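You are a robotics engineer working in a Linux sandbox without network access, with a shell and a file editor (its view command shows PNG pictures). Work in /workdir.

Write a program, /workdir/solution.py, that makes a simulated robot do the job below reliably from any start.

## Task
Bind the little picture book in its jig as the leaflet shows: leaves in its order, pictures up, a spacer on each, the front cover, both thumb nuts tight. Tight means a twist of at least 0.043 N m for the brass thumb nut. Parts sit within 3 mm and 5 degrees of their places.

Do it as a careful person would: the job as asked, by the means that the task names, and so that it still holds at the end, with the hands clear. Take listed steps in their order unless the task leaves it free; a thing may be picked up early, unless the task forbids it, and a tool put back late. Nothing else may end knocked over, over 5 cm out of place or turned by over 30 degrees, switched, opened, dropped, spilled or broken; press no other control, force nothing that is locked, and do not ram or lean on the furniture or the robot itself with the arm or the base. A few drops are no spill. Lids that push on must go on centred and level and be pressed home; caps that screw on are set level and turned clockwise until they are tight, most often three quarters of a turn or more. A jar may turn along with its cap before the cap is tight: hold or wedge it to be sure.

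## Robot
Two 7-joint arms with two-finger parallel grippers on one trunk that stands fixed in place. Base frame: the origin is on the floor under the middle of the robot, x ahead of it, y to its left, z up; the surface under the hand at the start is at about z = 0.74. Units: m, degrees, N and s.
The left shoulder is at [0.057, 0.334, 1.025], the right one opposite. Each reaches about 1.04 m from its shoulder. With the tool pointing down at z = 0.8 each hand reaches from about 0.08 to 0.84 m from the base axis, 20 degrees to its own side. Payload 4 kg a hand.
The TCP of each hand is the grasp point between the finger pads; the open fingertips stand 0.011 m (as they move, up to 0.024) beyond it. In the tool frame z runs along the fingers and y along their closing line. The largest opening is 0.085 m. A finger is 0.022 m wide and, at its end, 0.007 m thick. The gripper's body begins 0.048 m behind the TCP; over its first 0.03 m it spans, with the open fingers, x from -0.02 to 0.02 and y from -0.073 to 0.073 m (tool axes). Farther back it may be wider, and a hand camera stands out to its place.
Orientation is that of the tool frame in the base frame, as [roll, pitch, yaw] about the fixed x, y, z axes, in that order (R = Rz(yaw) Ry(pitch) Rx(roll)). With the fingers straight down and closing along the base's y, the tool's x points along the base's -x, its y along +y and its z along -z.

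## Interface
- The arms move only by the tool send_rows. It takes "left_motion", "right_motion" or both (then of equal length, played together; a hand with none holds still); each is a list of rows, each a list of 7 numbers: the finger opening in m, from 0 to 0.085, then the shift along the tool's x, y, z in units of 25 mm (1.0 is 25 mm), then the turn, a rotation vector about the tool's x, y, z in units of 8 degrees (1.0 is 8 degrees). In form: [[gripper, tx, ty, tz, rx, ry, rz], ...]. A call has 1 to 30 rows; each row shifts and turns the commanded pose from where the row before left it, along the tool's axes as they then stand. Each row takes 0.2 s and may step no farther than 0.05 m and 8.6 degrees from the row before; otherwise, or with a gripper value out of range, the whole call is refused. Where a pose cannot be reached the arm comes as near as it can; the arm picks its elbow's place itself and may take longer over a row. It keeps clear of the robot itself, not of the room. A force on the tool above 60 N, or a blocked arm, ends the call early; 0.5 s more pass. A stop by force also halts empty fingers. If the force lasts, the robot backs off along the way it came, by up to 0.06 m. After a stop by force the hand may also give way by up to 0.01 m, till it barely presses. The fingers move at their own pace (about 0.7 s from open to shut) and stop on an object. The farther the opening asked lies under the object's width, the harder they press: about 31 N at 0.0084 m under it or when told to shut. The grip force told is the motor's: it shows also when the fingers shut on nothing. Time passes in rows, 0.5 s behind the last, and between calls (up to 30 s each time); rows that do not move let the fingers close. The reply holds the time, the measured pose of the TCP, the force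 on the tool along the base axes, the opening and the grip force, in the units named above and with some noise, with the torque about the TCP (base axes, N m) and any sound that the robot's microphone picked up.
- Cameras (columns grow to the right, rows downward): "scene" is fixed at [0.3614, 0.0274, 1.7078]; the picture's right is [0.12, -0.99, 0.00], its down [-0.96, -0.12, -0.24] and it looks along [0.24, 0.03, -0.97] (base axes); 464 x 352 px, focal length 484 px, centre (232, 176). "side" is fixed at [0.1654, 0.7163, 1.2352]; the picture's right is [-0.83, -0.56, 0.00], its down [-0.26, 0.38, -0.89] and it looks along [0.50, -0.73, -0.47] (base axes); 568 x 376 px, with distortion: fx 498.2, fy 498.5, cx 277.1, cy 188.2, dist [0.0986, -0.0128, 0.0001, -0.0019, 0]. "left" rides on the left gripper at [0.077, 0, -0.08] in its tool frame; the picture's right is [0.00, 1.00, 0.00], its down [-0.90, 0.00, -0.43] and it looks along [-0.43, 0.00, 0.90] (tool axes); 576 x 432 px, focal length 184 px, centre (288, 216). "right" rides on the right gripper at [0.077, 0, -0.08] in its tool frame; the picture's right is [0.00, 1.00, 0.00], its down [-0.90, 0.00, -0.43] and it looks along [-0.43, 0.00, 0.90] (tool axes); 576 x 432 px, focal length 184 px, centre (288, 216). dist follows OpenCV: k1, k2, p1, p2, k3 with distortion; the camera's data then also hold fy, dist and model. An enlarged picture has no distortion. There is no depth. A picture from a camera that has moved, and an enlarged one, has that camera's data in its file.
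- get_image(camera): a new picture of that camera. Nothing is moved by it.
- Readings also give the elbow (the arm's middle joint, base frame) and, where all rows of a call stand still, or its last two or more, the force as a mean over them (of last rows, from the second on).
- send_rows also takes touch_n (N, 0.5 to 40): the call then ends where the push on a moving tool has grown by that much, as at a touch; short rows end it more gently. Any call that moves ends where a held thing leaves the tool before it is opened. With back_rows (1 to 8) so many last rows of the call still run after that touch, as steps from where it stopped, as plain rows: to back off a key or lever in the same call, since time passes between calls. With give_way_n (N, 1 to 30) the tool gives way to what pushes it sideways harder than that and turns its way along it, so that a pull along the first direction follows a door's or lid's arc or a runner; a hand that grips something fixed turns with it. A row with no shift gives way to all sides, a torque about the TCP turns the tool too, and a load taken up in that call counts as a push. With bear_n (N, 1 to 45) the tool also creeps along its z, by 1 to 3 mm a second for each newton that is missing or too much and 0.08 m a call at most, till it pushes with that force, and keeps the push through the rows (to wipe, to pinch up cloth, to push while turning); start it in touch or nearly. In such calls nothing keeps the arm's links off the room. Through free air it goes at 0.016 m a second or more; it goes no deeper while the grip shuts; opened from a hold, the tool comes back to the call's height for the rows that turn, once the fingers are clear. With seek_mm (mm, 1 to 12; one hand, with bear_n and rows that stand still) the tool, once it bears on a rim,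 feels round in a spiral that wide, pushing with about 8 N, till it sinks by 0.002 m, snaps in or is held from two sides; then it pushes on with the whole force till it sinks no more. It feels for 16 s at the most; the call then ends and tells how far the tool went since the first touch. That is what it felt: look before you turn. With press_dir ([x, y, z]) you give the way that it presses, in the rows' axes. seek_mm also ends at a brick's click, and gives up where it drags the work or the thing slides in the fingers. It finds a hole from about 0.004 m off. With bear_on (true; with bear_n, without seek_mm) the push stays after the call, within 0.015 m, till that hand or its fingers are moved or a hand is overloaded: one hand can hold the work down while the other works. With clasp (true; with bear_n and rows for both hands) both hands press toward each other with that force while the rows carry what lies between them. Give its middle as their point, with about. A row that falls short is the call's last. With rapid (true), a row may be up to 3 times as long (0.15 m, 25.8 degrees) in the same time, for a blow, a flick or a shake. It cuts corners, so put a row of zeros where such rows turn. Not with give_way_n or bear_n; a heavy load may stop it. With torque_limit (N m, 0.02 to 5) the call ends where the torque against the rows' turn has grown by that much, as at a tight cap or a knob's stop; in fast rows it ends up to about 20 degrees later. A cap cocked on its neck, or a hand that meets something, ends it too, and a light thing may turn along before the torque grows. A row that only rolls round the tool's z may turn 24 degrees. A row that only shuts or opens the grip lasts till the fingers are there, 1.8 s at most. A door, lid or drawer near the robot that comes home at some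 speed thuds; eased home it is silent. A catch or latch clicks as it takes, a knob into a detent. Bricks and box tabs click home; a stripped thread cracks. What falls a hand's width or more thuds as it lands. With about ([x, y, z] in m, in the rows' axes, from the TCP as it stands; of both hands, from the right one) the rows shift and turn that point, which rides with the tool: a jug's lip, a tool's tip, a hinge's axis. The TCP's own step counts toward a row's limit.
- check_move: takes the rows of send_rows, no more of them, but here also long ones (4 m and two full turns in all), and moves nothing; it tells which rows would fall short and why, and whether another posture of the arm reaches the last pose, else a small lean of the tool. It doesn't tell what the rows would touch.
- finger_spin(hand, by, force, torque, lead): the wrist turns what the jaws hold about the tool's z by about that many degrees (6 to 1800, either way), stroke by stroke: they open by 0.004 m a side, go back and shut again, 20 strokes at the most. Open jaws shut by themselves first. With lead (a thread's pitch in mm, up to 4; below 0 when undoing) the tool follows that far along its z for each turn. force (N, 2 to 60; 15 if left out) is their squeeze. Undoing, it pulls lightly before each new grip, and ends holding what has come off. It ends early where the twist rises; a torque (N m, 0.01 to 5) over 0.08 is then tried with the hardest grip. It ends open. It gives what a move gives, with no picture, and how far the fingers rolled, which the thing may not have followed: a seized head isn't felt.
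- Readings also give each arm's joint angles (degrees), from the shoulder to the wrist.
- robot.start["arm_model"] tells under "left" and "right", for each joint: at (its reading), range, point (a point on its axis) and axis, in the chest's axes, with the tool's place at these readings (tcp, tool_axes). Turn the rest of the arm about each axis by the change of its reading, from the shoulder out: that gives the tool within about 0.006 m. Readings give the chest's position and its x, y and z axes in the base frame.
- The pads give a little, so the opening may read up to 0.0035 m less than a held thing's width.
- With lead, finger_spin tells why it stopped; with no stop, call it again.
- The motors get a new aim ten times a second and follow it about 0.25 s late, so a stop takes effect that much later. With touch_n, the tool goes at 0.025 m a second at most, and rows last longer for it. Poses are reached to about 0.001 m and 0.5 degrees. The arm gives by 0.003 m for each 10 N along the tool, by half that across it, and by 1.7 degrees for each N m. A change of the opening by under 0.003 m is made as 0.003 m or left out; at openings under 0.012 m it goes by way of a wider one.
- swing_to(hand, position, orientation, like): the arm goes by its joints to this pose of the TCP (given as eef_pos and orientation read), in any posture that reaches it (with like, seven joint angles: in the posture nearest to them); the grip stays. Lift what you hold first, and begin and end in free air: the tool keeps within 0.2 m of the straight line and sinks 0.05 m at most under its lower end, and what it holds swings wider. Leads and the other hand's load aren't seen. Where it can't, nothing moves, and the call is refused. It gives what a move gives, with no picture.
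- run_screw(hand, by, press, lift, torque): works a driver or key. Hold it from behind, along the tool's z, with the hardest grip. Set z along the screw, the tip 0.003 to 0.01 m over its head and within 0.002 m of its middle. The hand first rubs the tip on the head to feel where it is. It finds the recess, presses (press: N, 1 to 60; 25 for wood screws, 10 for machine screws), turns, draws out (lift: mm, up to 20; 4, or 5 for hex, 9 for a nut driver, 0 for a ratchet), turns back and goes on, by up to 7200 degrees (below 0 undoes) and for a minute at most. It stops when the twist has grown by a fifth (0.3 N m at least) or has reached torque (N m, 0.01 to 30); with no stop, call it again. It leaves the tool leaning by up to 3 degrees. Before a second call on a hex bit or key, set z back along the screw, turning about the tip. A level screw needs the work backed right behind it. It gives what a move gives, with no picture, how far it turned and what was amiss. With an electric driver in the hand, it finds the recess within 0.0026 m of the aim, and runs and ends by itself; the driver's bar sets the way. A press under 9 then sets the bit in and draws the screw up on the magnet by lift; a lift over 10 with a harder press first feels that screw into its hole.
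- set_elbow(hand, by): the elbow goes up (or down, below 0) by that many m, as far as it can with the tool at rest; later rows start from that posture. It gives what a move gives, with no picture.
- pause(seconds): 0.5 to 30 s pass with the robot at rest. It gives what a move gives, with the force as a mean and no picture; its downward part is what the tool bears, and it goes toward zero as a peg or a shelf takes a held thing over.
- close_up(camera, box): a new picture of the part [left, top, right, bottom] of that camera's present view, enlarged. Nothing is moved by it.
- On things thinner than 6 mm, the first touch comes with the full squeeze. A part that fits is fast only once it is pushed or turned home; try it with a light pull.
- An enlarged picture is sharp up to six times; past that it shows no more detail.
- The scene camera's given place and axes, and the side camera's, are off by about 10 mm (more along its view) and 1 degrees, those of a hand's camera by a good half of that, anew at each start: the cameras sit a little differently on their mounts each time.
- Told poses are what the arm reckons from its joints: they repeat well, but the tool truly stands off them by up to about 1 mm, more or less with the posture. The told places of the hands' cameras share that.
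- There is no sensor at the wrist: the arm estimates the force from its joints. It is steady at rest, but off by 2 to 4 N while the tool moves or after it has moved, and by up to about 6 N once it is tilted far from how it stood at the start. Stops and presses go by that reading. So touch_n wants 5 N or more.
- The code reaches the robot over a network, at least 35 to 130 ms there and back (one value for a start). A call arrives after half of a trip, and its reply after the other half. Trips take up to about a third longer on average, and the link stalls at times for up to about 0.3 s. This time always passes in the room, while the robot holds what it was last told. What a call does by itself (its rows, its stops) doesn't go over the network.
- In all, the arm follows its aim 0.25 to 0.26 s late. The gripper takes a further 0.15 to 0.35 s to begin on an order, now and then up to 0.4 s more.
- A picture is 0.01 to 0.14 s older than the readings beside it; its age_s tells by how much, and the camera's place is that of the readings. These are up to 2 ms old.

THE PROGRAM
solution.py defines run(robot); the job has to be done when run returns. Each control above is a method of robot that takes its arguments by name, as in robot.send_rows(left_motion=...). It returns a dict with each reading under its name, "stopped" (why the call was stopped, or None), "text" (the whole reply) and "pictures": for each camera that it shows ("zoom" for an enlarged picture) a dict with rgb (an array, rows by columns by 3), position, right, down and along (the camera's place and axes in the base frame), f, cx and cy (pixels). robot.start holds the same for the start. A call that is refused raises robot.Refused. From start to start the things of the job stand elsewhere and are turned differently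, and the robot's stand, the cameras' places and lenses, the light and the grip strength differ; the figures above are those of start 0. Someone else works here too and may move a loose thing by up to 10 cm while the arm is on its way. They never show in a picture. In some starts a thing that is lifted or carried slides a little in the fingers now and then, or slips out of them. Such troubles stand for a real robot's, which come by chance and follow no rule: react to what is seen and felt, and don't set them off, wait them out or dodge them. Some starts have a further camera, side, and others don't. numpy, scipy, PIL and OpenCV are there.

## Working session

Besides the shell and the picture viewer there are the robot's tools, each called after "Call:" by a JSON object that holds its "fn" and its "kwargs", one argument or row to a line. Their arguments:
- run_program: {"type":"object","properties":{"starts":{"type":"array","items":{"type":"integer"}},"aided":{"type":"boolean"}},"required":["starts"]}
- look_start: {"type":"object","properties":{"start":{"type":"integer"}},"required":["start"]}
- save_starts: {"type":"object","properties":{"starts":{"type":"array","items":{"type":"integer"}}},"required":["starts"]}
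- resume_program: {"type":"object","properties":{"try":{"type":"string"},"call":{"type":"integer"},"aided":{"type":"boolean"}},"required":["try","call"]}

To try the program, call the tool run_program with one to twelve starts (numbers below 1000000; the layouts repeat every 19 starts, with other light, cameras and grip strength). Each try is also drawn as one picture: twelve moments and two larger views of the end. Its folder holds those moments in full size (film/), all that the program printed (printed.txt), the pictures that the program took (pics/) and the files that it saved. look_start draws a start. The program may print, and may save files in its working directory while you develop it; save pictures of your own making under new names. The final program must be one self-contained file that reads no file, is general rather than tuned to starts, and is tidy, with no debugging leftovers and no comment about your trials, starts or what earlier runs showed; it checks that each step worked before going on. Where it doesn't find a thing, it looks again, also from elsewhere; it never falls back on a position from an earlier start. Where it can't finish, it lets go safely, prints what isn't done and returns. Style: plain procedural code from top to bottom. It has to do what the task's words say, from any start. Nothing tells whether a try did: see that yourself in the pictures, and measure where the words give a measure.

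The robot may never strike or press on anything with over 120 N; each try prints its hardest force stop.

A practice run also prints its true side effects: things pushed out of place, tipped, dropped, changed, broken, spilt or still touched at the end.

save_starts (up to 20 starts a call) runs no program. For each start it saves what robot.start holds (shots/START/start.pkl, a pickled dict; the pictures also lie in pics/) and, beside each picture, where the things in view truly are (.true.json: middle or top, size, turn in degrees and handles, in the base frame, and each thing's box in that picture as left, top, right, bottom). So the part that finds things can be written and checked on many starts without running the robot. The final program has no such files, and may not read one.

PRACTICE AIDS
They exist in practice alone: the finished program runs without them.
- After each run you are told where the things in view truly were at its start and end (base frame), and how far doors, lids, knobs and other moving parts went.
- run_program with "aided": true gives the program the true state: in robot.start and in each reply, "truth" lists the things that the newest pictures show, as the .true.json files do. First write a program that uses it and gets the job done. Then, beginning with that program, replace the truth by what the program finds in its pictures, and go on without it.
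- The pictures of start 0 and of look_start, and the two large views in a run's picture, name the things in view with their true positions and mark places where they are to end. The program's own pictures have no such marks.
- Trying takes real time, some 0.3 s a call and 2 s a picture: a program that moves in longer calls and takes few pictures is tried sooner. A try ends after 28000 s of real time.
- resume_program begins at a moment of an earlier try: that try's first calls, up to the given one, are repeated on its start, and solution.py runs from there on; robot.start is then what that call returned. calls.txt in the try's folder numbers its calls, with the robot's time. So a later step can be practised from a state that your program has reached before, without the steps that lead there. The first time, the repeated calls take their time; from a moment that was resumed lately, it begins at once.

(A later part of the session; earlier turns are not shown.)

```bash
cd /workdir && cat src/p2.py
```

```text
# ---------------------------------------------------------------- pictures

def camera_pose(picture):
    u, _, v = np.linalg.svd(np.stack([picture["right"], picture["down"], picture["along"]], 1))
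    return pose(u @ v, picture["position"])


def pixels(lens, points):
    """Where points in the camera's frame fall in its picture."""
    depth = np.maximum(points[..., 2:], 0.001)
    return lens.centre + lens.f * points[..., :2] / depth


def sample(image, uv):
    flat = np.asarray(uv, np.float32).reshape(-1, uv.shape[-2], 2)
    values = cv2.remap(image, flat[..., 0], flat[..., 1], cv2.INTER_LINEAR, borderMode=cv2.BORDER_REPLICATE)
    return values.reshape(uv.shape[:-1] + (3,))


def tint(rgb):
    log = np.log(rgb + 6.0)
    return log - log.mean(-1, keepdims=True)


def tint_distance(rgb, wanted, spread=(0.85, 1.4)):
    """How unlike a colour is to the wanted tint, which shade makes deeper and glare paler."""
    seen, wanted = tint(rgb), np.asarray(wanted)
    strength = np.clip(seen @ wanted / (wanted @ wanted + 1e-9), *spread)
    return norm(seen - strength[..., None] * wanted, axis=-1)


def white_balance(rgb):
    colours = cv2.blur(rgb.astype(np.float32), (5, 5)).reshape(-1, 3)
    colours = colours[(colours.max(1) < 250) & (norm(tint(colours), axis=1) < 0.25)]
    white = np.median(colours[colours.mean(1) >= np.percentile(colours.mean(1), 85)], 0)
    return white.mean() / white


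def gripper_boxes(hand, T):
    """Boxes around the fingers, their links and the palm, as (pose, corner, corner) in mm."""
    half, tip = opening(hand) / MM / 2, fingertip(opening(hand))
    boxes = [(T, (-38, -45, -120), (32, 45, -47))]
    for s in (-1, 1):
        for x, y0, y1, z0, z1 in ((12.5, half - 1, half + 9, tip - 40, tip + 1),
                                  (10, half + 5, half + 22, tip - 48, tip - 12),
                                  (20, half + 2, half + 33, -50, tip - 36),
                                  (20, half / 2, half + 33, -60, tip - 52)):
            boxes.append((T, (-x, min(s * y0, s * y1), z0), (x, max(s * y0, s * y1), z1)))
    return boxes


def look(hand, points=None):
    """A picture from a hand's camera, enlarged around these points."""
    lens = S.lens[hand]
    centre, half = lens.size / 2, lens.size / 2
    if points is not None:
        uv = pixels(lens, apply(inv(tool(hand) @ S.mount[hand] @ S.correction[hand]), points))
        low, high = np.clip(uv.min(0), 0, lens.size), np.clip(uv.max(0), 0, lens.size)
        half = lens.size / 2 * np.clip(((high - low) / lens.size).max(), 1 / 6, 1)
        centre = np.clip((low + high) / 2, half, lens.size - half)
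    box = [int(round(v)) for v in (*(centre - half), *(centre + half))]
    picture = S.robot.close_up(camera=hand, box=box)["pictures"]["zoom"]
    told = camera_pose(picture)
    hand_pose = told @ inv(S.mount[hand])
    image = cv2.GaussianBlur((picture["rgb"] * lens.gain).astype(np.float32), (0, 0), 0.7)
    blockers = gripper_boxes(hand, hand_pose)
    if S.leaflet is not None:
        blockers.append((S.leaflet, (-220, -5, -8), (220, 345, -1)))
    return SimpleNamespace(image=image, f=picture["f"], centre=np.array([picture["cx"], picture["cy"]]) - 0.5,
                           told=told, camera=told @ S.correction[hand], tool=hand_pose, blockers=blockers)


def visible(view, points):
    """Which points lie inside the picture with no blocker in front of them."""
    local = apply(inv(view.camera), points)
    uv = pixels(view, local)
    seen = (local[:, 2] > 0.02) & (uv > 3).all(1) & (uv < np.array(view.image.shape[1::-1]) - 4).all(1)
    for T, low, high in view.blockers:
        eye = apply(inv(T), view.camera[:3, 3]) / MM
        ray = apply(inv(T), points) / MM - eye + 1e-9
        a, b = (low - eye) / ray, (high - eye) / ray
        seen &= np.minimum(a, b).max(1) > np.minimum(np.maximum(a, b).min(1), 1)
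    return seen


def rectify(view, points):
    """The picture's colours at a grid of points, and where they can be seen."""
    seen = visible(view, points[::3, ::3].reshape(-1, 3)).reshape(points[::3, ::3].shape[:2])
    seen = seen.repeat(3, 0).repeat(3, 1)[:points.shape[0], :points.shape[1]]
    return sample(view.image, pixels(view, apply(inv(view.camera), points))), seen


# ---------------------------------------------------------------- outlines of the parts
# An outline is an array of rows: point, direction along the edge, direction out of the material.

def edge(a, b, out):
    a, b = np.array(a, float), np.array(b, float)
    length = norm(b - a)
    s = np.linspace(1 / length, 1 - 1 / length, max(2, int(length / 2)))[:, None]
    return np.hstack([a + s * (b - a), np.tile([*(b - a) / length, *out], (len(s), 1))])


def block_edges(x0, x1, y, low, high, eye):
    """Silhouette of a block's near end, far end and sides: the lower edge where a wall faces the eye."""
    walls = (((x1, -y), (x1, y), (1, 0)), ((x0, -y), (x0, y), (-1, 0)),
             ((x0, y), (x1, y), (0, 1)), ((x0, -y), (x1, -y), (0, -1)))
    edges = []
    for a, b, out in walls:
        z = low if np.dot(eye[:2] - a, out) > 0 else high
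        edges.append(edge((*a, z), (*b, z), (*out, 0)))
    return edges


def print_edges(x0, x1, y, z, eye):
    return [e * [1, 1, 1, 1, 1, 1, -1, -1, 1] for e in block_edges(x0, x1, y, z, z, eye)]


def hole_edges(thickness, eye):
    """The rims of what shows through the two holes."""
    angle = (np.arange(28) + 0.5) * np.pi / 14
    radial = np.stack([np.cos(angle), np.sin(angle), 0 * angle], 1)
    edges = []
    for y in (-HOLE_Y, HOLE_Y):
        rim = (0, y, 0) + HOLE_R * radial
        rim[:, 2] = np.where(((eye - rim) * radial).sum(1) < 0, 0, thickness)
        other = rim + (eye - rim) * ((thickness - 2 * rim[:, 2]) / (eye[2] - rim[:, 2]))[:, None]
        through = norm(other[:, :2] - (0, y), axis=1) < HOLE_R
        edges.append(np.hstack([rim, np.cross((0, 0, 1), radial), -radial])[through])
    return edges


def turned_edges(y, rings, eye, step):
    """Silhouette of a turned shape, given as rings of (radius, height)."""
    angles = np.arange(36) * np.pi / 18
    points = np.array([(r * np.cos(a), y + r * np.sin(a), z) for r, z in rings for a in angles])
    centre = points.mean(0)
    sight, *across = np.linalg.svd((centre - eye)[None])[2]
    flat = (points - eye) @ np.transpose(across) / ((points - eye) @ sight)[:, None]
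    hull = points[cv2.convexHull(np.float32(flat * 1000), returnPoints=False).ravel()]
    rows = []
    for a, b in zip(hull, np.roll(hull, -1, 0)):
        out = np.cross(b - a, a - eye)
        out *= np.sign(out @ (a - centre)) / norm(out)
        count = max(1, int(norm(b - a) / step))
        rows += [(*(a + (k + 0.5) / count * (b - a)), *(b - a) / norm(b - a), *out) for k in range(count)]
    return np.array(rows)


def outlines(kind, eye):
    """A thing's outlines as seen from the eye, each with points that show its own colour."""
    if kind == "nut":
        rings = ((NUT_R, 0), (NUT_R, NUT_H - 1), (NUT_R - 1, NUT_H))
        return [(turned_edges(0, rings, eye, 0.6), grid((-4, 0, 4), (-4, 0, 4), (2, 6)))]
    if kind == "posts":
        rings = ((POST_R, POST_TOP - 6.5), (POST_R, POST_TOP - 1.7), (1.4, POST_TOP))
        tips = [turned_edges(y, rings, eye, 0.4) for y in (-HOLE_Y, HOLE_Y)]
        return [(tip[tip[:, 2] > POST_TOP - 5.5], grid([0], [y], POST_TOP - np.arange(1.5, 5, 0.3)))
                for tip, y in zip(tips, (-HOLE_Y, HOLE_Y))]
    if kind == "jig":
        return [(np.vstack(block_edges(*JIG, JIG_FOOT, JIG_TOP, eye)),
                 np.vstack([grid(range(-115, 25, 6), (-41, 41), [JIG_TOP]),
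                            grid((-119, 25), range(-36, 37, 6), [JIG_TOP])]))]
    if kind == "spacer":
        edges = block_edges(-SPACER_HALF, SPACER_HALF, HALF, 0, SPACER, eye) + hole_edges(SPACER, eye)
        return [(np.vstack(edges), grid((-4, 0, 4), range(-12, 13, 4), [SPACER]))]
    if kind == "cover":
        edges = block_edges(FAR, NEAR, HALF, 0, COVER, eye) + hole_edges(COVER, eye) + print_edges(*LABEL, COVER, eye)
    else:
        stub = block_edges(STEP + 3, NEAR, HALF, 0, STUB, eye)
        edges = (block_edges(FAR, STEP, HALF, 0, LEAF, eye)[1:] + stub[:1] + stub[2:]
                 + hole_edges(STUB, eye) + print_edges(*PICTURE, LEAF, eye))
    return [(np.vstack(edges), grid((-16, -8, -4, 0, 4), range(-12, 13, 4), [STUB]))]


# ---------------------------------------------------------------- fitting outlines to a picture

def find_edges(view, T, kind, reach):
    """Look across each visible outline point for where the thing's colour ends.

    Gives rows of: point, picture normal, the edge's place along it, found or not, pixels a metre.
    """
    local = inv(view.camera) @ T
    found = [np.zeros((0, 8))]
    for outline, inside in outlines(kind, inv(local)[:3, 3] / MM):
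        outline = outline[visible(view, apply(T, outline[:, :3] * MM))]
        inside = inside[visible(view, apply(T, inside * MM))]
        if len(outline) < 3 or len(inside) < 3:
            continue
        points = outline[:, :3] * MM
        uv = pixels(view, apply(local, points))
        along = pixels(view, apply(local, points + 0.2 * MM * outline[:, 3:6])) - uv
        along /= norm(along, axis=1, keepdims=True) + 1e-9
        outward = pixels(view, apply(local, points + 0.2 * MM * outline[:, 6:])) - uv
        normal = along[:, ::-1] * (1, -1)
        normal *= np.sign((normal * outward).sum(1, keepdims=True))
        scale = view.f / np.median(apply(local, points)[:, 2])
        width = max(2.5, reach * scale)
        steps = np.arange(-int(width) - 4, int(width) + 5.0)
        profile = np.mean([sample(view.image, (uv + k * along)[:, None] + steps[:, None] * normal[:, None])
                           for k in (-1, 0, 1)], 0)
        own = np.median(sample(view.image, pixels(view, apply(local, inside * MM))), 0)
        brass = kind in ("nut", "posts")
        unlike = tint_distance(profile, TINT["nut"], (0.6, 2.2)) if brass else tint_distance(profile, tint(own))
        if kind == "spacer":
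            unlike += 0.6 * np.maximum(0, np.log((profile.mean(-1) + 6) / (own.mean() + 6)) - 0.2)
        unlike = np.minimum(unlike, 0.45)
        rise = (unlike[:, 4:] + unlike[:, 3:-1] - unlike[:, 1:-3] - unlike[:, :-4]) / 2
        best = 1 + (rise * np.exp(-0.5 * (steps[2:-2] / width) ** 2))[:, 1:-1].argmax(1)
        each = np.arange(len(best))
        window = profile[each[:, None], best[:, None] + np.arange(-1, 6)]
        change = window[:, -1] - window[:, 0]
        if kind != "spacer":
            change -= 0.9 * np.outer(change @ own, own) / (own @ own + 1e-9)
        weight = np.maximum(0, (np.diff(window, axis=1) * change[:, None]).sum(2)) ** 2 + 1e-9
        place = (normal * uv).sum(1) + steps[best + 2] + weight @ np.arange(-2.5, 3) / weight.sum(1)
        right_colour = unlike[each, best] < 0.2 if brass else tint_distance(own, TINT[kind], (0.5, 3)) < 0.16
        found.append(np.column_stack([points, normal, place, (rise[each, best] > 0.06) & right_colour,
                                      np.full(len(best), scale)]))
    return np.vstack(found)


def misfit(view, T, edges):
    """Distance in metres from each model point to the edge found for it."""
    uv = pixels(view, apply(inv(view.camera) @ T, edges[:, :3]))
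    return ((uv * edges[:, 3:5]).sum(1) - edges[:, 5]) / edges[:, 7]


def fit(kind, guess, slack, views, reaches=(6, 4, 2.5, 1.5, 0.8, 0.6), least=0.35):
    """Fit a thing's pose to pictures.

    slack is how far off the guess may be (three values in mm, three in degrees), reaches are the
    ever narrower bands searched for edges, and least is the share of the outline that has to show.
    """
    def errors(v, edges):
        return np.concatenate([misfit(view, guess @ nudge(v), e) for view, e in zip(views, edges)])

    slack, v = np.array(slack) * np.repeat([MM, np.pi / 180], 3), np.zeros(6)
    for reach in np.array(reaches) * MM:
        edges = [find_edges(view, guess @ nudge(v), kind, reach) for view in views]
        used = [e[e[:, 6] > 0] for e in edges]
        if sum(len(e) for e in used) < 15:
            return SimpleNamespace(pose=guess, quality=0.0, edges=np.vstack(used))
        for _ in range(4):
            error = errors(v, used)
            slope = np.stack([errors(v + d, used) - error for d in 1e-5 * np.eye(6)], 1) / 1e-5
            weight = 1 / (1 + (error / max(0.35 * reach, 0.4 * MM)) ** 2) ** 2 / (1.4 * reach) ** 2
            v -= np.linalg.solve(slope.T @ (slope * weight[:, None]) + np.diag(slack ** -2),
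                                 slope.T @ (weight * error) + v / slack ** 2)
    T, error, edges = guess @ nudge(v), errors(v, edges), np.vstack(edges)
    matched = (edges[:, 6] > 0) & (abs(error) < np.maximum(0.4 * MM, 1 / edges[:, 7]))
    whole = sum(len(outline) for outline, _ in outlines(kind, (inv(T) @ views[0].camera)[:3, 3] / MM))
    return SimpleNamespace(pose=T, quality=matched.sum() / max(len(edges), least * whole), edges=edges[matched])


# ---------------------------------------------------------------- finding things

def template(kind, yaw, cell):
    """Weights that favour a thing's colour where it should be and punish it around."""
    low, high = bounds(kind)
    centre = (low + high) / 2
    radius = int((norm(high[:2] - centre[:2]) + 9) / cell)
    u, v = np.meshgrid(*[np.arange(-radius, radius + 1) * cell] * 2, indexing="ij")
    x, y, _ = np.moveaxis(np.stack([u, v, 0 * u], -1) @ rot("z", yaw) + centre, -1, 0)

    def beyond(x0, x1, half):
        return np.maximum(np.maximum(x0 - x, x - x1), abs(y) - half)

    out = np.hypot(x, y) - NUT_R if kind == "nut" else beyond(low[0], high[0], high[1])
    own, other = out < -0.5, (out > 2.5) & (out < 8)
    if kind == "jig":
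        own &= beyond(FAR, NEAR, HALF) > 3
    elif kind == "cover":
        own &= beyond(*LABEL) > 1
        other |= beyond(*LABEL) < -1
    elif kind in LEAVES:
        own &= beyond(*PICTURE) > 0
    return np.float32(own / own.sum() - other / other.sum())


def candidates(view, kind, count, height, cell=1.5):
    """Rough poses of the likeliest things of a kind in a picture, from a top-down map of its colour."""
    xs, ys = np.arange(0.3, 0.95, cell * MM), np.arange(-0.6, 0.6, cell * MM)
    colours, seen = rectify(view, np.stack(np.meshgrid(xs, ys, [height], indexing="ij"), -1)[:, :, 0])
    if kind == "spacer":
        shade = colours.mean(-1) / np.percentile(view.image.mean(-1), 92)
        match = np.exp(-(norm(tint(colours), axis=-1) / 0.16) ** 2) * np.clip((0.55 - shade) / 0.15, 0, 1)
    else:
        spread, tolerance = ((0.45, 2), 0.13) if kind == "nut" else ((0.8, 1.7), 0.08)
        match = np.exp(-(tint_distance(colours, TINT[kind], spread) / tolerance) ** 2)
    match = np.float32(np.where(seen, match, 0.3))
    yaws = [0] if kind == "nut" else range(0, 360 if kind in LEAVES + ("cover",) else 180, 6)
    score, turn = np.full(match.shape, -1.0), np.zeros(match.shape)
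    for yaw in yaws:
        value = cv2.filter2D(match, -1, template(kind, yaw, cell))
        turn[value > score] = yaw
        score = np.maximum(score, value)
    rough = []
    for _ in range(count):
        i, j = np.unravel_index(score.argmax(), score.shape)
        if score[i, j] < 0.3:
            break
        cv2.circle(score, (int(j), int(i)), int(min(bounds(kind)[1, :2]) * 1.8 / cell), -1.0, -1)
        centre = bounds(kind).mean(0) * MM
        top = JIG_TOP if kind == "jig" else bounds(kind)[1, 2]
        for flip in (0, 180) if kind in LEAVES + ("cover",) else (0,):
            rough.append(pose(rot("z", turn[i, j] + flip), (xs[i], ys[j], height)) @ shift(-centre[0], 0, -top * MM))
    return rough


def spot(hand, kind, count=1):
    """The things of a kind that this hand's camera makes out from where it is, best first."""
    height = {"jig": TABLE + 0.018, "nut": TABLE + 0.009}.get(kind, REST + 0.002)
    slacks = {"jig": [(20, 20, 15, 1, 1, 10)], "nut": [(20, 20, 2, 0.1, 0.1, 0.1), (40, 40, 40, 0.1, 0.1, 0.1)]}
    found = []
    for guess in candidates(look(hand), kind, count + 3, height):
        places = [middle(kind, result.pose) for result in found]
        if len(places) >= count and all(norm(middle(kind, guess) - place) > 0.02 for place in places):
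            break
        view = look(hand, corners(kind, guess, 16))
        results = [fit(kind, guess, slack, [view])
                   for slack in slacks.get(kind, [(20, 20, 15, 1, 1, 10), (30, 30, 30, 20, 20, 10)])]
        result = results[-1] if results[-1].quality > results[0].quality + 0.1 else results[0]
        if result.quality > (0.75 if kind == "nut" else 0.62) and TABLE - 0.015 < middle(kind, result.pose)[2] < CLEAR:
            found.append(result)
    distinct = []
    for result in sorted(found, key=lambda result: -result.quality):
        if all(norm(middle(kind, result.pose) - middle(kind, T)) > 0.01 for T in distinct):
            distinct.append(result.pose)
    return distinct


def vantage(point, aside=0.0, height=0.11):
    """The nearer hand, and a pose from which its camera looks down on a point."""
    hand = min(HANDS, key=lambda hand: norm(point - S.shoulder[hand]))
    bearing = np.degrees(np.arctan2(*(point - S.shoulder[hand])[1::-1]))
    for back, lean in product((0.06, 0.1, 0.15, 0.2, 0.3), range(0, 33, 8)):
        T = pose(downward(bearing, lean), point + rot("z", bearing) @ (-back, aside, height))
        if possible(hand, T):
            return hand, T
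    raise Setback("no camera can be brought there")


def visit(hand, T):
    """Bring an open, empty hand to a pose and let it settle for a picture."""
    use(hand)
    S.jaw[hand] = 0.085
    far = norm((T - S.aim[hand])[:3, 3]) > 0.2
    travel(hand, T, TABLE + 0.17 if far else CLEAR)
    follow(hand, [S.aim[hand]])
    return hand


def search(kind, near=None, wanted=lambda T: True, count=1):
    """Look for a thing around a place, then from one lookout after another."""
    lookouts = [] if near is None else [vantage(np.r_[near[:2], TABLE], aside, 0.16) for aside in (0, 0.08, -0.08)]
    for hand, heading, x, y in (("right", 180, 0.58, -0.05), ("left", 0, 0.58, 0.15), ("right", 180, 0.64, -0.25),
                                ("right", 150, 0.50, -0.15), ("left", -30, 0.50, 0.30), ("left", 0, 0.62, 0.05)):
        lookouts.append((hand, pose(downward(heading), (x, y, TABLE + 0.24))))
    for hand, lookout in lookouts:
        found = [T for T in spot(visit(hand, lookout), kind, count) if wanted(T)]
        if found:
            return found
    raise Setback(f"the {NAMES[kind]} is nowhere to be seen")


def examine(kind, T):
    """The pose of a part that may lie anyhow, from three close views."""
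    point, views = middle(kind, T), []
    slack = (15, 15, 15, 0.1, 0.1, 0.1) if kind == "nut" else (15, 15, 15, 12, 12, 8)
    for aside in (0, 0.06, -0.06):
        views.append(look(visit(*vantage(point, aside)), corners(kind, T, 20)))
        views[-1].blockers += posts()
        result = fit(kind, T, slack, views, (10, 8, 6, 4, 2.5, 1.5, 0.8, 0.6))
        T = result.pose if result.quality > 0.45 else T
    if result.quality < 0.55:
        raise Setback(f"the {NAMES[kind]} cannot be made out from close by")
    return T


def posts():
    return [(S.jig, (-3, y - 3, 0), (3, y + 3, POST_TOP)) for y in (-HOLE_Y, HOLE_Y)]


def measure_jig(hand, *blockers):
    """Bring the jig's pose up to date from a picture; tells whether enough of it showed."""
    view = look(hand, corners("jig", S.jig, 8))
    view.blockers += [(S.jig, (FAR - 2, -HALF - 2, -1), (NEAR + 2, HALF + 2, S.height + 1)), *blockers]
    result = fit("jig", S.jig, (6, 6, 0.6, 0.2, 0.2, 3), [view], least=0.3)
    if result.quality > 0.55:
        S.jig = level(result.pose)
    return result.quality > 0.55


def find_jig():
    """Measure the jig afresh, searching for it if it has been moved."""
    if measure_jig(visit(*vantage(middle("jig", S.jig)))):
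        return
    T = level(search("jig", middle("jig", S.jig))[0])
    T[2, 3] = S.jig[2, 3]
    S.jig = T if T[:3, 0] @ S.jig[:3, 0] > 0 else end_for_end(T)
    measure_jig(visit(*vantage(middle("jig", S.jig))))


def end_for_end(jig):
    return jig @ pose(rot("z", 180), ((JIG[0] + JIG[1]) * MM, 0, 0))


def orient_jig():
    """Tell the jig's ends apart: the posts break the plain colour of the back cover."""
    find_jig()
    view = look(vantage(middle("jig", S.jig))[0], corners("jig", S.jig, 8))
    feet = np.array([grid(range(-4, 5), y + np.arange(-4, 5), [0]) for y in (-HOLE_Y, HOLE_Y)]) * MM
    ends = [S.jig, end_for_end(S.jig)]
    marks = [np.log(6 + sample(view.image, pixels(view, apply(inv(view.camera) @ T, feet)))).std(1).mean()
             for T in ends]
    if max(marks) < 3 * min(marks):
        raise Setback("the posts cannot be made out")
    S.jig = ends[np.argmax(marks)]


def calibrate(hand, kind, T):
    """Find how a hand's camera really sits, from views of one part as the hand turns over it."""
    def errors(v):
        for view, _ in shots:
            view.camera = view.told @ nudge(v[:6])
        seen = [misfit(view, T @ nudge(v[6:]), edges) / MM for view, edges in shots]
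        return np.concatenate(seen + [v[:6] / np.repeat([0.006, 0.01], 3)])

    use(hand)
    centre = middle(kind, T)
    toward = (S.shoulder[hand] - centre) * (1, 1, 0)
    over = centre + toward * max(0.03, norm(toward) - 0.62) / norm(toward)
    shots, v, scatter = [], np.zeros(12), np.inf
    for turn, lean, height in ((0, 0, 0.17), (0, 22, 0.11), (55, -18, 0.12), (115, 0, 0.11), (0, 0, 0.09),
                               (-55, -18, 0.12), (-115, 0, 0.11)):
        goal = pose(downward(MID_HEADING[hand] + turn, lean), over + (0, 0, height))
        if not possible(hand, goal):
            continue
        travel(hand, goal)
        follow(hand, [S.aim[hand]])
        view = look(hand, corners(kind, T @ nudge(v[6:]), 18))
        result = fit(kind, T @ nudge(v[6:]), (15, 15, 10, 2, 2, 5), [view], (12, 9, 6, 4, 2.5, 1.5, 0.8, 0.6))
        if result.quality > 0.7:
            shots.append((view, result.edges))
            solution = least_squares(errors, v, x_scale=0.001)
            v, scatter = solution.x, np.std(solution.fun)
            S.correction[hand] = nudge(v[:6])
    if len(shots) < 5 or scatter > 0.7:
        S.correction[hand] = np.eye(4)
        raise Setback(f"the {hand} camera's views of the {NAMES[kind]} disagree")


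def leaflet_behind(jig):
    """The face of the leaflet that leans behind the jig: x across it, y up it, z out of it."""
    foot = middle("jig", jig)
    return pose(rot("y", 38) @ np.array([[0, 0, -1], [-1, 0, 0], [0, 1, 0]]), (foot[0] + 0.07, foot[1], TABLE))


def read_leaflet():
    """The order of the leaves: each is drawn in full colour only in the step that adds it."""
    us, vs = np.arange(-0.36, 0.3, MM), np.arange(0.10, 0.36, MM)
    face = apply(S.leaflet, np.stack(np.meshgrid(us, vs, [0], indexing="ij"), -1)[:, :, 0])
    for hand, aside, back in (("left", 0.03, 0.13), ("right", -0.03, 0.13), ("left", 0.08, 0.18)):
        use(hand)
        travel(hand, pose(downward(0, 38), S.leaflet[:3, 3] + (-back, aside, 0.33)), TABLE + 0.17)
        colours, seen = rectify(look(hand, face[::50, ::37].reshape(-1, 3)), face)
        places = {}
        for colour in LEAVES:
            match = np.exp(-(tint_distance(colours, TINT[colour], (0.9, 3)) / 0.1) ** 2) * seen
            mass = cv2.GaussianBlur(np.float32(match), (0, 0), 14)
            i, j = np.unravel_index(mass.argmax(), mass.shape)
            peak = mass[i, j]
            cv2.circle(mass, (int(j), int(i)), 50, 0.0, -1)
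            if peak > 0.05 and peak > 1.4 * mass.max():
                places[colour] = (i, j)
        if len(places) == len(LEAVES):
            S.leaflet = S.leaflet @ shift(np.mean([us[i] for i, _ in places.values()]) + 0.041)
            top = max(j for _, j in places.values())
            return sorted(places, key=lambda colour: (round((top - places[colour][1]) / 95), places[colour][0]))
    raise Setback("the leaflet cannot be read")


def set_up(robot):
    S.robot, S.reading, S.leaflet, S.held, S.height = robot, robot.start, None, None, 0.0
    S.aim, S.jaw, S.lens, S.mount, S.correction, S.shoulder = {}, {}, {}, {}, {}, {}
    chest = pose(np.transpose(robot.start["chest axes"]), robot.start["chest position"])
    for hand in HANDS:
        picture = robot.start["pictures"][hand]
        arm = robot.start["arm_model"][hand]
        S.aim[hand], S.jaw[hand] = tool(hand), 0.085
        S.lens[hand] = SimpleNamespace(f=picture["f"], centre=np.array([picture["cx"], picture["cy"]]),
                                       size=np.array(picture["rgb"].shape[1::-1]), gain=white_balance(picture["rgb"]))
        S.mount[hand], S.correction[hand] = inv(tool(hand)) @ camera_pose(picture), np.eye(4)
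        S.shoulder[hand] = apply(chest, arm["point"][1])
        S.hand_length = norm(np.subtract(arm["tcp"], arm["point"][5]))
```

```bash
cd /workdir && cat src/p3.py
```

```text
def survey():
    """Find the jig and the parts, read the leaflet and calibrate both cameras; gives the order of the leaves."""
    S.jig = search("jig")[0]
    S.leaflet = leaflet_behind(S.jig)
    order = read_leaflet()
    for hand in HANDS:
        visit(hand, pose(downward(MID_HEADING[hand]), (0.55, middle("jig", S.jig)[1] + 0.12 * SIDE[hand], TABLE + 0.24)))
        leaves = [(kind, T) for kind in LEAVES for T in spot(hand, kind)] or [("blue", search("blue")[0])]
        calibrate(hand, *min(leaves, key=lambda leaf: norm(middle(*leaf) - S.shoulder[hand])))
    S.jig = level(search("jig")[0])
    S.known = {kind: spot("right", kind) for kind in LEAVES + ("cover",)}
    S.known["spacer"] = spot("right", "spacer", 4)
    S.known["nut"] = spot("right", "nut", 2)
    orient_jig()
    return order


# ---------------------------------------------------------------- holding things

def take(hand, kind, T, grip, width):
    """Lower the open fingers around a part, shut them on it and lift it."""
    aim = steer(hand, T @ shift(z=0.014) @ grip, 0.008)
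    if creep(hand, pose(p=-0.014 * T[:3, 2]) @ aim) > 0.0015:
        move(hand, shift(z=0.001) @ tool(hand))
    overlap = bounds(kind)[1, 2] * MM - apply(inv(T), fingertips(tool(hand), width))[:, 2].min()
    if overlap < (0.006 if kind == "nut" else 0.001):
        raise Setback(f"the fingers cannot get down beside the {NAMES[kind]}")
    set_jaw(hand, width - 0.004)
    if abs(opening(hand) - width) > 0.002:
        raise Setback(f"the fingers missed the {NAMES[kind]}")
    held = inv(tool(hand)) @ T
    held[1, 3] = inv(grip)[1, 3]
    S.held = SimpleNamespace(hand=hand, kind=kind, pose=held, width=width)
    move(hand, shift(z=0.02) @ S.aim[hand], 0.008)


def gripping():
    return S.held is not None and abs(opening(S.held.hand) - S.held.width) < 0.002


def in_hand():
    """Where the held part is now."""
    hand, kind = S.held.hand, S.held.kind
    if not gripping():
        raise Setback(f"the {NAMES[kind]} has left the fingers")
    view = look(hand, corners(kind, tool(hand) @ S.held.pose, 12))
    view.blockers += posts()
    guess = view.tool @ S.held.pose
    if kind == "nut":
        result = fit(kind, guess, (3, 3, 0.2, 0.1, 0.1, 0.1), [view], (4, 2.5, 1.5, 0.8, 0.6))
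    else:
        result = fit(kind, guess, (4, 1, 3, 3, 6, 2), [view], (4, 2.5, 1.5, 0.8, 0.6))
        if result.quality < 0.75:
            wider = fit(kind, guess, (10, 2, 6, 10, 20, 3), [view], (12, 9, 6, 4, 2.5, 1.5, 0.8, 0.6))
            result = max(result, wider, key=lambda result: result.quality)
    if result.quality < 0.5:
        raise Setback(f"the {NAMES[kind]} cannot be made out in the fingers")
    S.held.pose = inv(view.tool) @ result.pose
    return result.pose


def release(hand):
    set_jaw(hand, opening(hand) + 0.01)
    S.held = None
    move(hand, raised(hand, S.aim[hand], CLEAR + 0.005), 0.01)


def put_back():
    """Lay the held part down where it came from, as level as the arm can."""
    hand, kind = S.held.hand, S.held.kind
    turns = {"nut": range(0, 360, 30), "spacer": (0, 180)}.get(kind, [0])
    options = []
    for turn, tip in product(turns, range(-40, 41, 5)):
        goal = S.home @ pose(rot("z", turn)) @ inv(S.held.pose) @ pose(rot("y", tip))
        goal = pose(p=middle(kind, S.home) - middle(kind, goal @ S.held.pose)) @ goal
        goal = shift(z=S.home[2, 3] - corners(kind, goal @ S.held.pose)[:, 2].min()) @ goal
        options.append((strain(hand, [goal]) + 3 * abs(tip), goal))
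    goal = min(options, key=lambda option: option[0])[1]
    travel(hand, shift(z=0.015) @ goal)
    creep(hand, shift(z=-0.0005) @ goal)
    release(hand)


def let_go():
    """After a setback: put down what is still held, open the fingers and lift them clear."""
    for hand in HANDS:
        try:
            if gripping() and S.held.hand == hand:
                put_back()
        except Setback as trouble:
            print(f"Setback: {trouble}")
        if S.held and S.held.hand == hand:
            S.last_seen, S.held = middle(S.held.kind, tool(hand) @ S.held.pose), None
        if fingertips(tool(hand), opening(hand))[:, 2].min() < CLEAR:
            set_jaw(hand, max(S.jaw[hand], opening(hand) + 0.006 * (S.reading[hand + "_gripper_force"] > 3)))
            follow(hand, path(hand, S.aim[hand], drawn_in(hand, raised(hand, S.aim[hand], CLEAR + 0.005)), 0.01))


def next_part(kind):
    """The place where the next part of a kind was seen at the start, if it was."""
    S.home = S.known[kind].pop(0) if S.known[kind] else None
    S.last_seen = None if S.home is None else middle(kind, S.home)
    return S.home


def find_part(kind, taken=()):
    """Find a part that is not where it was thought to be, passing over those that still wait or are in place."""
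    others = [middle(kind, T) for T in (*S.known[kind], *taken)]

    def wanted(T):
        return all(norm((middle(kind, T) - other)[:2]) > 0.012 for other in others)

    try:
        found = search(kind, S.last_seen, wanted, len(others) + 1)
    except Setback:
        if not S.known[kind]:
            raise
        return next_part(kind)
    if S.last_seen is not None:
        found.sort(key=lambda T: norm(middle(kind, T) - S.last_seen))
    T = examine(kind, found[0])
    S.last_seen = middle(kind, T)
    return T


# ---------------------------------------------------------------- leaves, spacers and the cover

def holds(kind):
    """Places to hold a flat part, as x, y and turn in its frame; only the first serves for threading it."""
    if kind == "spacer":
        return [(0, 0, 0), (0, 0, 90), (0, 14, 90), (0, -14, 90)]
    return [(-24, 0, 0), (-47, 0, 0), (-70, 0, 0), (-92, 0, 0)]


def flat_grip(kind, hold, heading, lean):
    """The tool's pose in the frame of a flat part that it holds by two opposite edges."""
    x, y, turn = hold
    angle = np.radians(abs(lean)) + 1e-6
    depth = 2.5 + 0.4 * PAD * np.sin(angle)
    height = depth + bounds(kind)[1, 2] / 2
    behind = -height * np.tan(angle)
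    ahead = min(height / np.tan(angle), 2 * PAD / np.cos(angle) + behind)
    way = 1 if lean >= 0 else -1
    corner = np.array([-way * (ahead + behind) / 2, 0, -depth])
    tcp = corner - downward(0, lean) @ (-way * PAD, 0, fingertip(2 * (SPACER_HALF if turn else HALF) * MM))
    return pose(rot("z", heading + turn), (x * MM, y * MM, 0)) @ pose(downward(0, lean), tcp * MM)


def plan_flat(kind, T, hold):
    """The hand and grip that reach both the part and the posts, as upright as can be.

    Where the jig is far off, the part is threaded with a slight tilt, which its holes allow.
    Where it cannot go straight to the posts, it is to go back to its rest first.
    """
    turns = (0, 180) if kind == "spacer" else [0]
    stages = [[S.jig @ pose(rot("x", way * tilt)) for way in (-1, 1)] for tilt in (0, 3, 5, 7)]
    stages = (stages if hold == holds(kind)[0] else []) + ([] if S.home is None else [[S.home]])
    for ends in stages:
        options = []
        for turn, heading, lean in product(turns, (0, 180), range(-12, 31, 2)):
            grip = flat_grip(kind, hold, heading, lean)
            start = T @ pose(rot("z", turn))
            for hand, end in product(HANDS, ends):
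                stops = [shift(z=z) @ P @ grip for P in (end, start) for z in (0.045, 0)]
                options.append((strain(hand, stops) + abs(lean) * (1 if lean > 0 else 2), hand, start, grip))
        cost, hand, start, grip = min(options, key=lambda option: option[0])
        if np.isfinite(cost):
            return hand, start, grip, ends[0] is not S.home
    raise Setback(f"the {NAMES[kind]} is out of reach")


def on_rest(T):
    return slant(T) < 2.5 and abs(T[2, 3] - REST) < 0.003


def pick_flat(kind, T, hold):
    """Pick up a flat part; tells whether it can go straight to the posts in this grip."""
    hand, T, grip, direct = plan_flat(kind, T, hold)
    width = 2 * (SPACER_HALF if hold[2] else HALF) * MM
    use(hand)
    S.jaw[hand] = width + 0.007
    travel(hand, shift(z=0.045) @ T @ grip)
    view = look(hand, corners(kind, T, 14))
    view.blockers += posts()
    result = fit(kind, T, (10, 10, 5, 1, 1, 8), [view])
    if result.quality < 0.6:
        raise Setback(f"the {NAMES[kind]} is not where it was")
    if S.home is None or on_rest(result.pose):
        S.home = result.pose
    take(hand, kind, result.pose, grip, width)
    in_hand()
    return direct


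def thread_flat(layer):
    """Lower the held part over the posts and let it drop onto the stack; gives where it then lies."""
    hand, kind = S.held.hand, S.held.kind

    def over(height, x=0.0, y=0.0):
        for tilt in sorted(range(-9, 10), key=abs):
            part = S.jig @ pose(rot("x", tilt), np.array([x, y, POST_TOP + abs(tilt) / 3]) * MM)
            goal = part @ inv(S.held.pose)
            if stretch(hand, goal) < REACH and -goal[2, 2] > np.cos(np.radians(40)):
                return shift(z=height * MM) @ goal
        raise Setback(f"the {NAMES[kind]} has turned too far in the fingers")

    def threaded():
        holes = apply(inv(S.jig) @ in_hand(), grid([0], (-HOLE_Y, HOLE_Y), [0]) * MM) / MM
        return holes[:, 2].max() < POST_TOP - 2 and norm(holes[:, :2] - [[0, -HOLE_Y], [0, HOLE_Y]], axis=1).max() < 2.5

    for x, y in ((0, 0), (0, 0), (0.7, 0), (-0.7, 0), (0, 0.7), (0, -0.7)):
        for back in (0, 30, -30):
            travel(hand, over(9, back))
            if measure_jig(hand, (in_hand(), *(bounds(kind) + [[-1.5], [1.5]]))):
                break
        else:
            raise Setback("the jig is not where it was")
        aim = steer(hand, over(2.5, x, y), 0.0065)
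        drop = apply(inv(S.jig), fingertips(tool(hand), opening(hand)))[:, 2].min() - (layer + 1) * MM
        creep(hand, shift(z=-min(drop, (POST_TOP + 2 - layer) * MM)) @ aim)
        if threaded():
            break
    else:
        raise Setback(f"the {NAMES[kind]} does not go on the posts")
    release(hand)
    S.last_seen = middle(kind, S.jig)
    S.height = max(S.height, layer + bounds(kind)[1, 2])
    return in_stack(hand, kind, layer) if measure_jig(hand) else None


def in_stack(hand, kind, layer):
    """The pose of a part if it is seen to lie flat in its place in the stack, else None."""
    place = S.jig @ shift(z=layer * MM)
    view = look(hand, corners(kind, place, 12))
    view.blockers += posts()
    result = fit(kind, place, (2, 2, 8, 5, 5, 3), [view])
    return result.pose if result.quality > 0.65 and seated(kind, result.pose, layer) else None


def seated(kind, T, layer):
    if kind == "spacer" and T[:3, 0] @ S.jig[:3, 0] < 0:
        T = T @ pose(rot("z", 180))
    off = (corners(kind, inv(S.jig) @ T) - corners(kind, shift(z=layer * MM))) / MM
    return abs(off[:, 2]).max() < 2 and norm(off.mean(0)[:2]) < 2.8 and norm(off[:, :2], axis=1).max() < 5


def add_flat(kind, layer):
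    """Bring one flat part into the stack, whatever befalls it on the way."""
    T, tries = next_part(kind), 0
    for _ in range(12):
        try:
            if T is None:
                find_jig()
                T = in_stack(visit(*vantage(middle(kind, S.jig))), kind, layer)
                T = find_part(kind) if T is None else T
            if seated(kind, T, layer):
                return
            hold = holds(kind)[0 if T is S.home else tries % 4]
            tries += T is not S.home
            direct = pick_flat(kind, T, hold)
            tries = 0
            if direct:
                T = thread_flat(layer)
            else:
                put_back()
                T = S.home
        except Setback as trouble:
            print(f"Setback: {trouble}")
            let_go()
            T = None
    raise Setback(f"the {NAMES[kind]} could not be put in its place")


# ---------------------------------------------------------------- thumb nuts

def post_tip(y):
    return pose(p=apply(S.jig, (0, y * MM, POST_TOP * MM)))


def nut_grip(heading, lean):
    """The tool's pose in the frame of an upright nut, with the fingertips just above its lower rim."""
    corner = np.array([0.24 * lean - PAD, 0, 2.5])
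    tcp = corner - downward(0, lean) @ (-PAD, 0, fingertip(2 * NUT_R * MM))
    return pose(rot("z", heading)) @ pose(downward(0, lean), tcp * MM)


def plan_nut(y, T=None):
    """The hand, heading and lean for turning a nut on this post, and the headings for picking it up at T."""
    for leans in ([0], range(6, 28, 3)):
        options = []
        for lean, hand in product(leans, HANDS):
            sweep = (-STROKE / 2, 0, STROKE / 2) if lean else (-65, 0, 65)
            cost, heading = min((strain(hand, [shift(z=z) @ post_tip(y) @ nut_grip(heading + turn, lean)
                                               for turn in sweep for z in (0.014, -0.008)]), heading)
                                for heading in range(-90, 91, 10))
            picks = [(0, heading)] if T is None else sorted(
                (strain(hand, [shift(z=z) @ T @ nut_grip(pick, lean) for z in (0.035, 0)]), pick)
                for pick in range(-135, 136, 45))
            reachable = [pick for effort, pick in picks if np.isfinite(effort)]
            options.append((cost + picks[0][0] / 4 + lean, hand, heading, lean, reachable))
        if np.isfinite(min(options)[0]):
            return min(options)[1:]
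    raise Setback("a thumb nut or its post is out of reach")


def stroke(hand, nut, degrees):
    """Turn the hand clockwise about the nut's axis."""
    steps = np.linspace(0, degrees, int(np.ceil(abs(degrees) / 6)) + 1)[1:]
    start = inv(nut) @ S.aim[hand]
    stopped = follow(hand, [nut @ pose(rot("z", -step)) @ start for step in steps])
    if stopped and "left the tool" not in stopped:
        raise Setback(f"the {hand} hand was stopped: {stopped}")


def spin(hand, degrees):
    """Let the wrist turn the nut, then wind back; gives how far it got if the nut held it back."""
    before = S.reading[hand + "_joint angles"][6]
    S.reading = reply = S.robot.finger_spin(hand=hand, by=degrees, force=20, torque=TIGHT, lead=PITCH)
    S.aim[hand] = tool(hand)
    set_jaw(hand, 0.024)
    back = SIDE[hand] * (before - S.reading[hand + "_joint angles"][6])
    follow(hand, [S.aim[hand] @ pose(rot("z", step)) for step in np.linspace(0, back, int(abs(back) / 8) + 2)[1:]])
    return reply["fingers rolled"] if "twist" in (reply["stopped"] or "") else None


def start_nut(y, T, tries):
    """Pick up a nut, set it level on a post and give it its first turn."""
    hand, heading, lean, picks = plan_nut(y, T)
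    grip = nut_grip(picks[tries % len(picks)], lean)
    use(hand)
    S.jaw[hand] = 0.026
    travel(hand, shift(z=0.035) @ T @ grip)
    result = fit("nut", T, (10, 10, 0.3, 0.1, 0.1, 0.1), [look(hand, corners("nut", T, 14))], (8, 6, 4, 2.5, 1.5, 0.8))
    if result.quality < 0.6:
        raise Setback("the thumb nut is not where it was")
    if S.home is None or T[2, 3] < TABLE + 0.002:
        S.home = result.pose
    take(hand, "nut", result.pose, grip, 2 * NUT_R * MM)
    in_hand()
    as_picked = S.held.pose
    first = heading + STROKE / 2
    turn = pose(rot("z", first - heading_of(hand, S.aim[hand]) + yaw_of(S.aim[hand] @ as_picked)))
    for aside in ((0, 0), (0, 0), (0.8, 0), (-0.8, 0), (0, 0.8), (0, -0.8)):
        travel(hand, pose(p=rot("z", first) @ (-0.012, 0, 0.014)) @ post_tip(y) @ turn @ inv(S.held.pose))
        nut = in_hand()
        if norm((S.held.pose - as_picked)[:3, 3]) > 0.001:
            raise Setback("the thumb nut has slid in the fingers")
        body = (nut, *bounds("nut"))
        if not measure_jig(hand, body):
            raise Setback("the jig is not where it was")
        view = look(hand, corners("nut", post_tip(y), 10))
        view.blockers += [body, (post_tip(-y), (-9, -9, -9), (9, 9, 9))]
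        seen = fit("posts", S.jig, (0.7, 0.7, 0.1, 0.1, 0.1, 0.1), [view], (1.5, 0.8, 0.6))
        offset = (seen.pose - S.jig)[:2, 3] / 2 * (seen.quality > 0.7) + np.array(aside) * MM
        tip = shift(*offset) @ post_tip(y)
        aim = steer(hand, shift(z=0.002) @ tip @ turn @ inv(S.held.pose), 0.008)
        creep(hand, shift(z=-0.008) @ aim, 0.001)
        nut = pose(p=(tool(hand) @ S.held.pose)[:3, 3])
        if not gripping():
            raise Setback("the thumb nut has left the fingers")
        if -0.0035 < nut[2, 3] - tip[2, 3] < -0.0007:
            break
    else:
        raise Setback("the thumb nut does not go on the post")
    S.aim[hand] = shift(z=-0.0005) @ S.aim[hand]
    stroke(hand, nut, STROKE)
    set_jaw(hand, 0.024)
    S.held = None
    return hand, heading, lean, nut


def nut_on_post(hand, nut, heading):
    """Measure a nut on its post from both ends of a stroke, with the hand open; None if it is not there."""
    views = []
    for turn in (-STROKE / 2, STROKE / 2):
        stroke(hand, nut, heading_of(hand, S.aim[hand]) - heading - turn)
        views.append(look(hand, corners("nut", nut, 10)))
    result = fit("nut", nut, (2, 2, 3, 0.1, 0.1, 0.1), views, (4, 2.5, 1.5, 0.8, 0.6))
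    return pose(p=result.pose[:3, 3]) if result.quality > 0.45 else None


def rejoin_nut(y):
    """Put the open fingers around the nut on this post, if there is one."""
    hand, heading, lean, _ = plan_nut(y)
    nut = shift(z=-0.004) @ post_tip(y)
    use(hand)
    S.jaw[hand] = 0.026
    travel(hand, shift(z=0.022) @ nut @ nut_grip(heading - STROKE / 2, lean))
    nut = nut_on_post(hand, nut, heading)
    if nut is None:
        return None
    creep(hand, nut @ nut_grip(heading + STROKE / 2, lean))
    return hand, heading, lean, nut


def nut_gap(hand, nut, heading):
    """Where a nut that has to be on its post is, and how far above the cover in mm."""
    nut = nut_on_post(hand, nut, heading)
    if nut is None:
        raise Setback("the thumb nut is not on its post")
    return nut, (nut[2, 3] - S.jig[2, 3]) / MM - len(LEAVES) * LEAF - COVER


def spin_tight(hand, heading, nut):
    """Run a nut down with an upright hand, till the wrist twice in a row feels that it is tight."""
    felt = False
    for _ in range(10):
        nut, gap = nut_gap(hand, nut, heading)
        if felt and gap > 2.6:
            raise Setback("the thumb nut jams above the cover")
        nut = shift(z=-min(0.5, gap) * MM) @ nut
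        stroke(hand, nut, STROKE / 2)
        move(hand, nut @ nut_grip(heading, 0))
        rolled = spin(hand, 90 if felt else 720)
        if felt and rolled is not None and rolled < 45:
            return
        felt = rolled is not None
    raise Setback("the thumb nut does not get tight")


def stroke_tight(hand, heading, lean, nut):
    """Run a nut down with a leaning hand.

    Its wrist cannot tell the nut's twist from the post's, so it turns on past the end of the thread.
    There the pads slip on the knurl, which takes more twist than the job asks.
    """
    advance = PITCH * STROKE / 360
    nut, gap = nut_gap(hand, nut, heading)
    to_go = min(gap + 1, THREAD) + PITCH
    for _ in range(8):
        low = shift(z=-min(1, gap) * MM) @ nut
        for count in range(min(6, int(np.ceil(to_go / advance)))):
            stroke(hand, nut, heading_of(hand, S.aim[hand]) - heading - STROKE / 2)
            move(hand, shift(z=-np.clip(gap - 1, 0, count * advance) * MM) @ low @ nut_grip(heading + STROKE / 2, lean))
            set_jaw(hand, 0.009)
            stroke(hand, nut, STROKE)
            to_go -= advance * (opening(hand) / MM > 2 * NUT_R - 1.5)
            set_jaw(hand, 0.024)
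        nut, gap = nut_gap(hand, nut, heading)
        if to_go <= 0 and gap < 2.6:
            return
        to_go = to_go if to_go > 0 else gap
    raise Setback("the thumb nut does not get tight")


def add_nut(y, taken):
    """Screw a nut tight on one post, whatever befalls it on the way."""
    T = next_part("nut")
    if T is not None:
        T[2, 3] = TABLE
    for tries in range(8):
        try:
            started = None
            if T is None:
                find_jig()
                started = rejoin_nut(y)
                T = None if started else pose(p=find_part("nut", [post_tip(other) for other in taken])[:3, 3])
            hand, heading, lean, nut = started or start_nut(y, T, tries)
            S.last_seen = nut[:3, 3]
            if lean:
                stroke_tight(hand, heading, lean, nut)
            else:
                spin_tight(hand, heading, nut)
            move(hand, raised(hand, S.aim[hand], CLEAR + 0.01), 0.01)
            return
        except Setback as trouble:
            print(f"Setback: {trouble}")
            let_go()
            T = None
    raise Setback("a thumb nut could not be screwed on")


# ---------------------------------------------------------------- the job

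def prepare():
    for hand in HANDS:
        unfold(hand)
    for _ in range(3):
        try:
            return survey()
        except Setback as trouble:
            print(f"Setback: {trouble}")
    raise Setback("the work place could not be surveyed")


def run(robot):
    set_up(robot)
    left = ["the leaves and spacers", "the front cover", "the thumb nuts"]
    try:
        for count, colour in enumerate(prepare()):
            add_flat(colour, count * LEAF)
            add_flat("spacer", count * LEAF + STUB)
        left.pop(0)
        add_flat("cover", len(LEAVES) * LEAF)
        left.pop(0)
        add_nut(-HOLE_Y, [])
        add_nut(HOLE_Y, [-HOLE_Y])
        print("The book is bound and both thumb nuts are tight.")
    except (Setback, robot.Refused) as trouble:
        print(f"Not finished: {', '.join(left)} ({trouble}).")
        let_go()
    for hand in HANDS:
        try:
            use(hand)
        except Setback as trouble:
            print(f"A hand is not parked: {trouble}")
```

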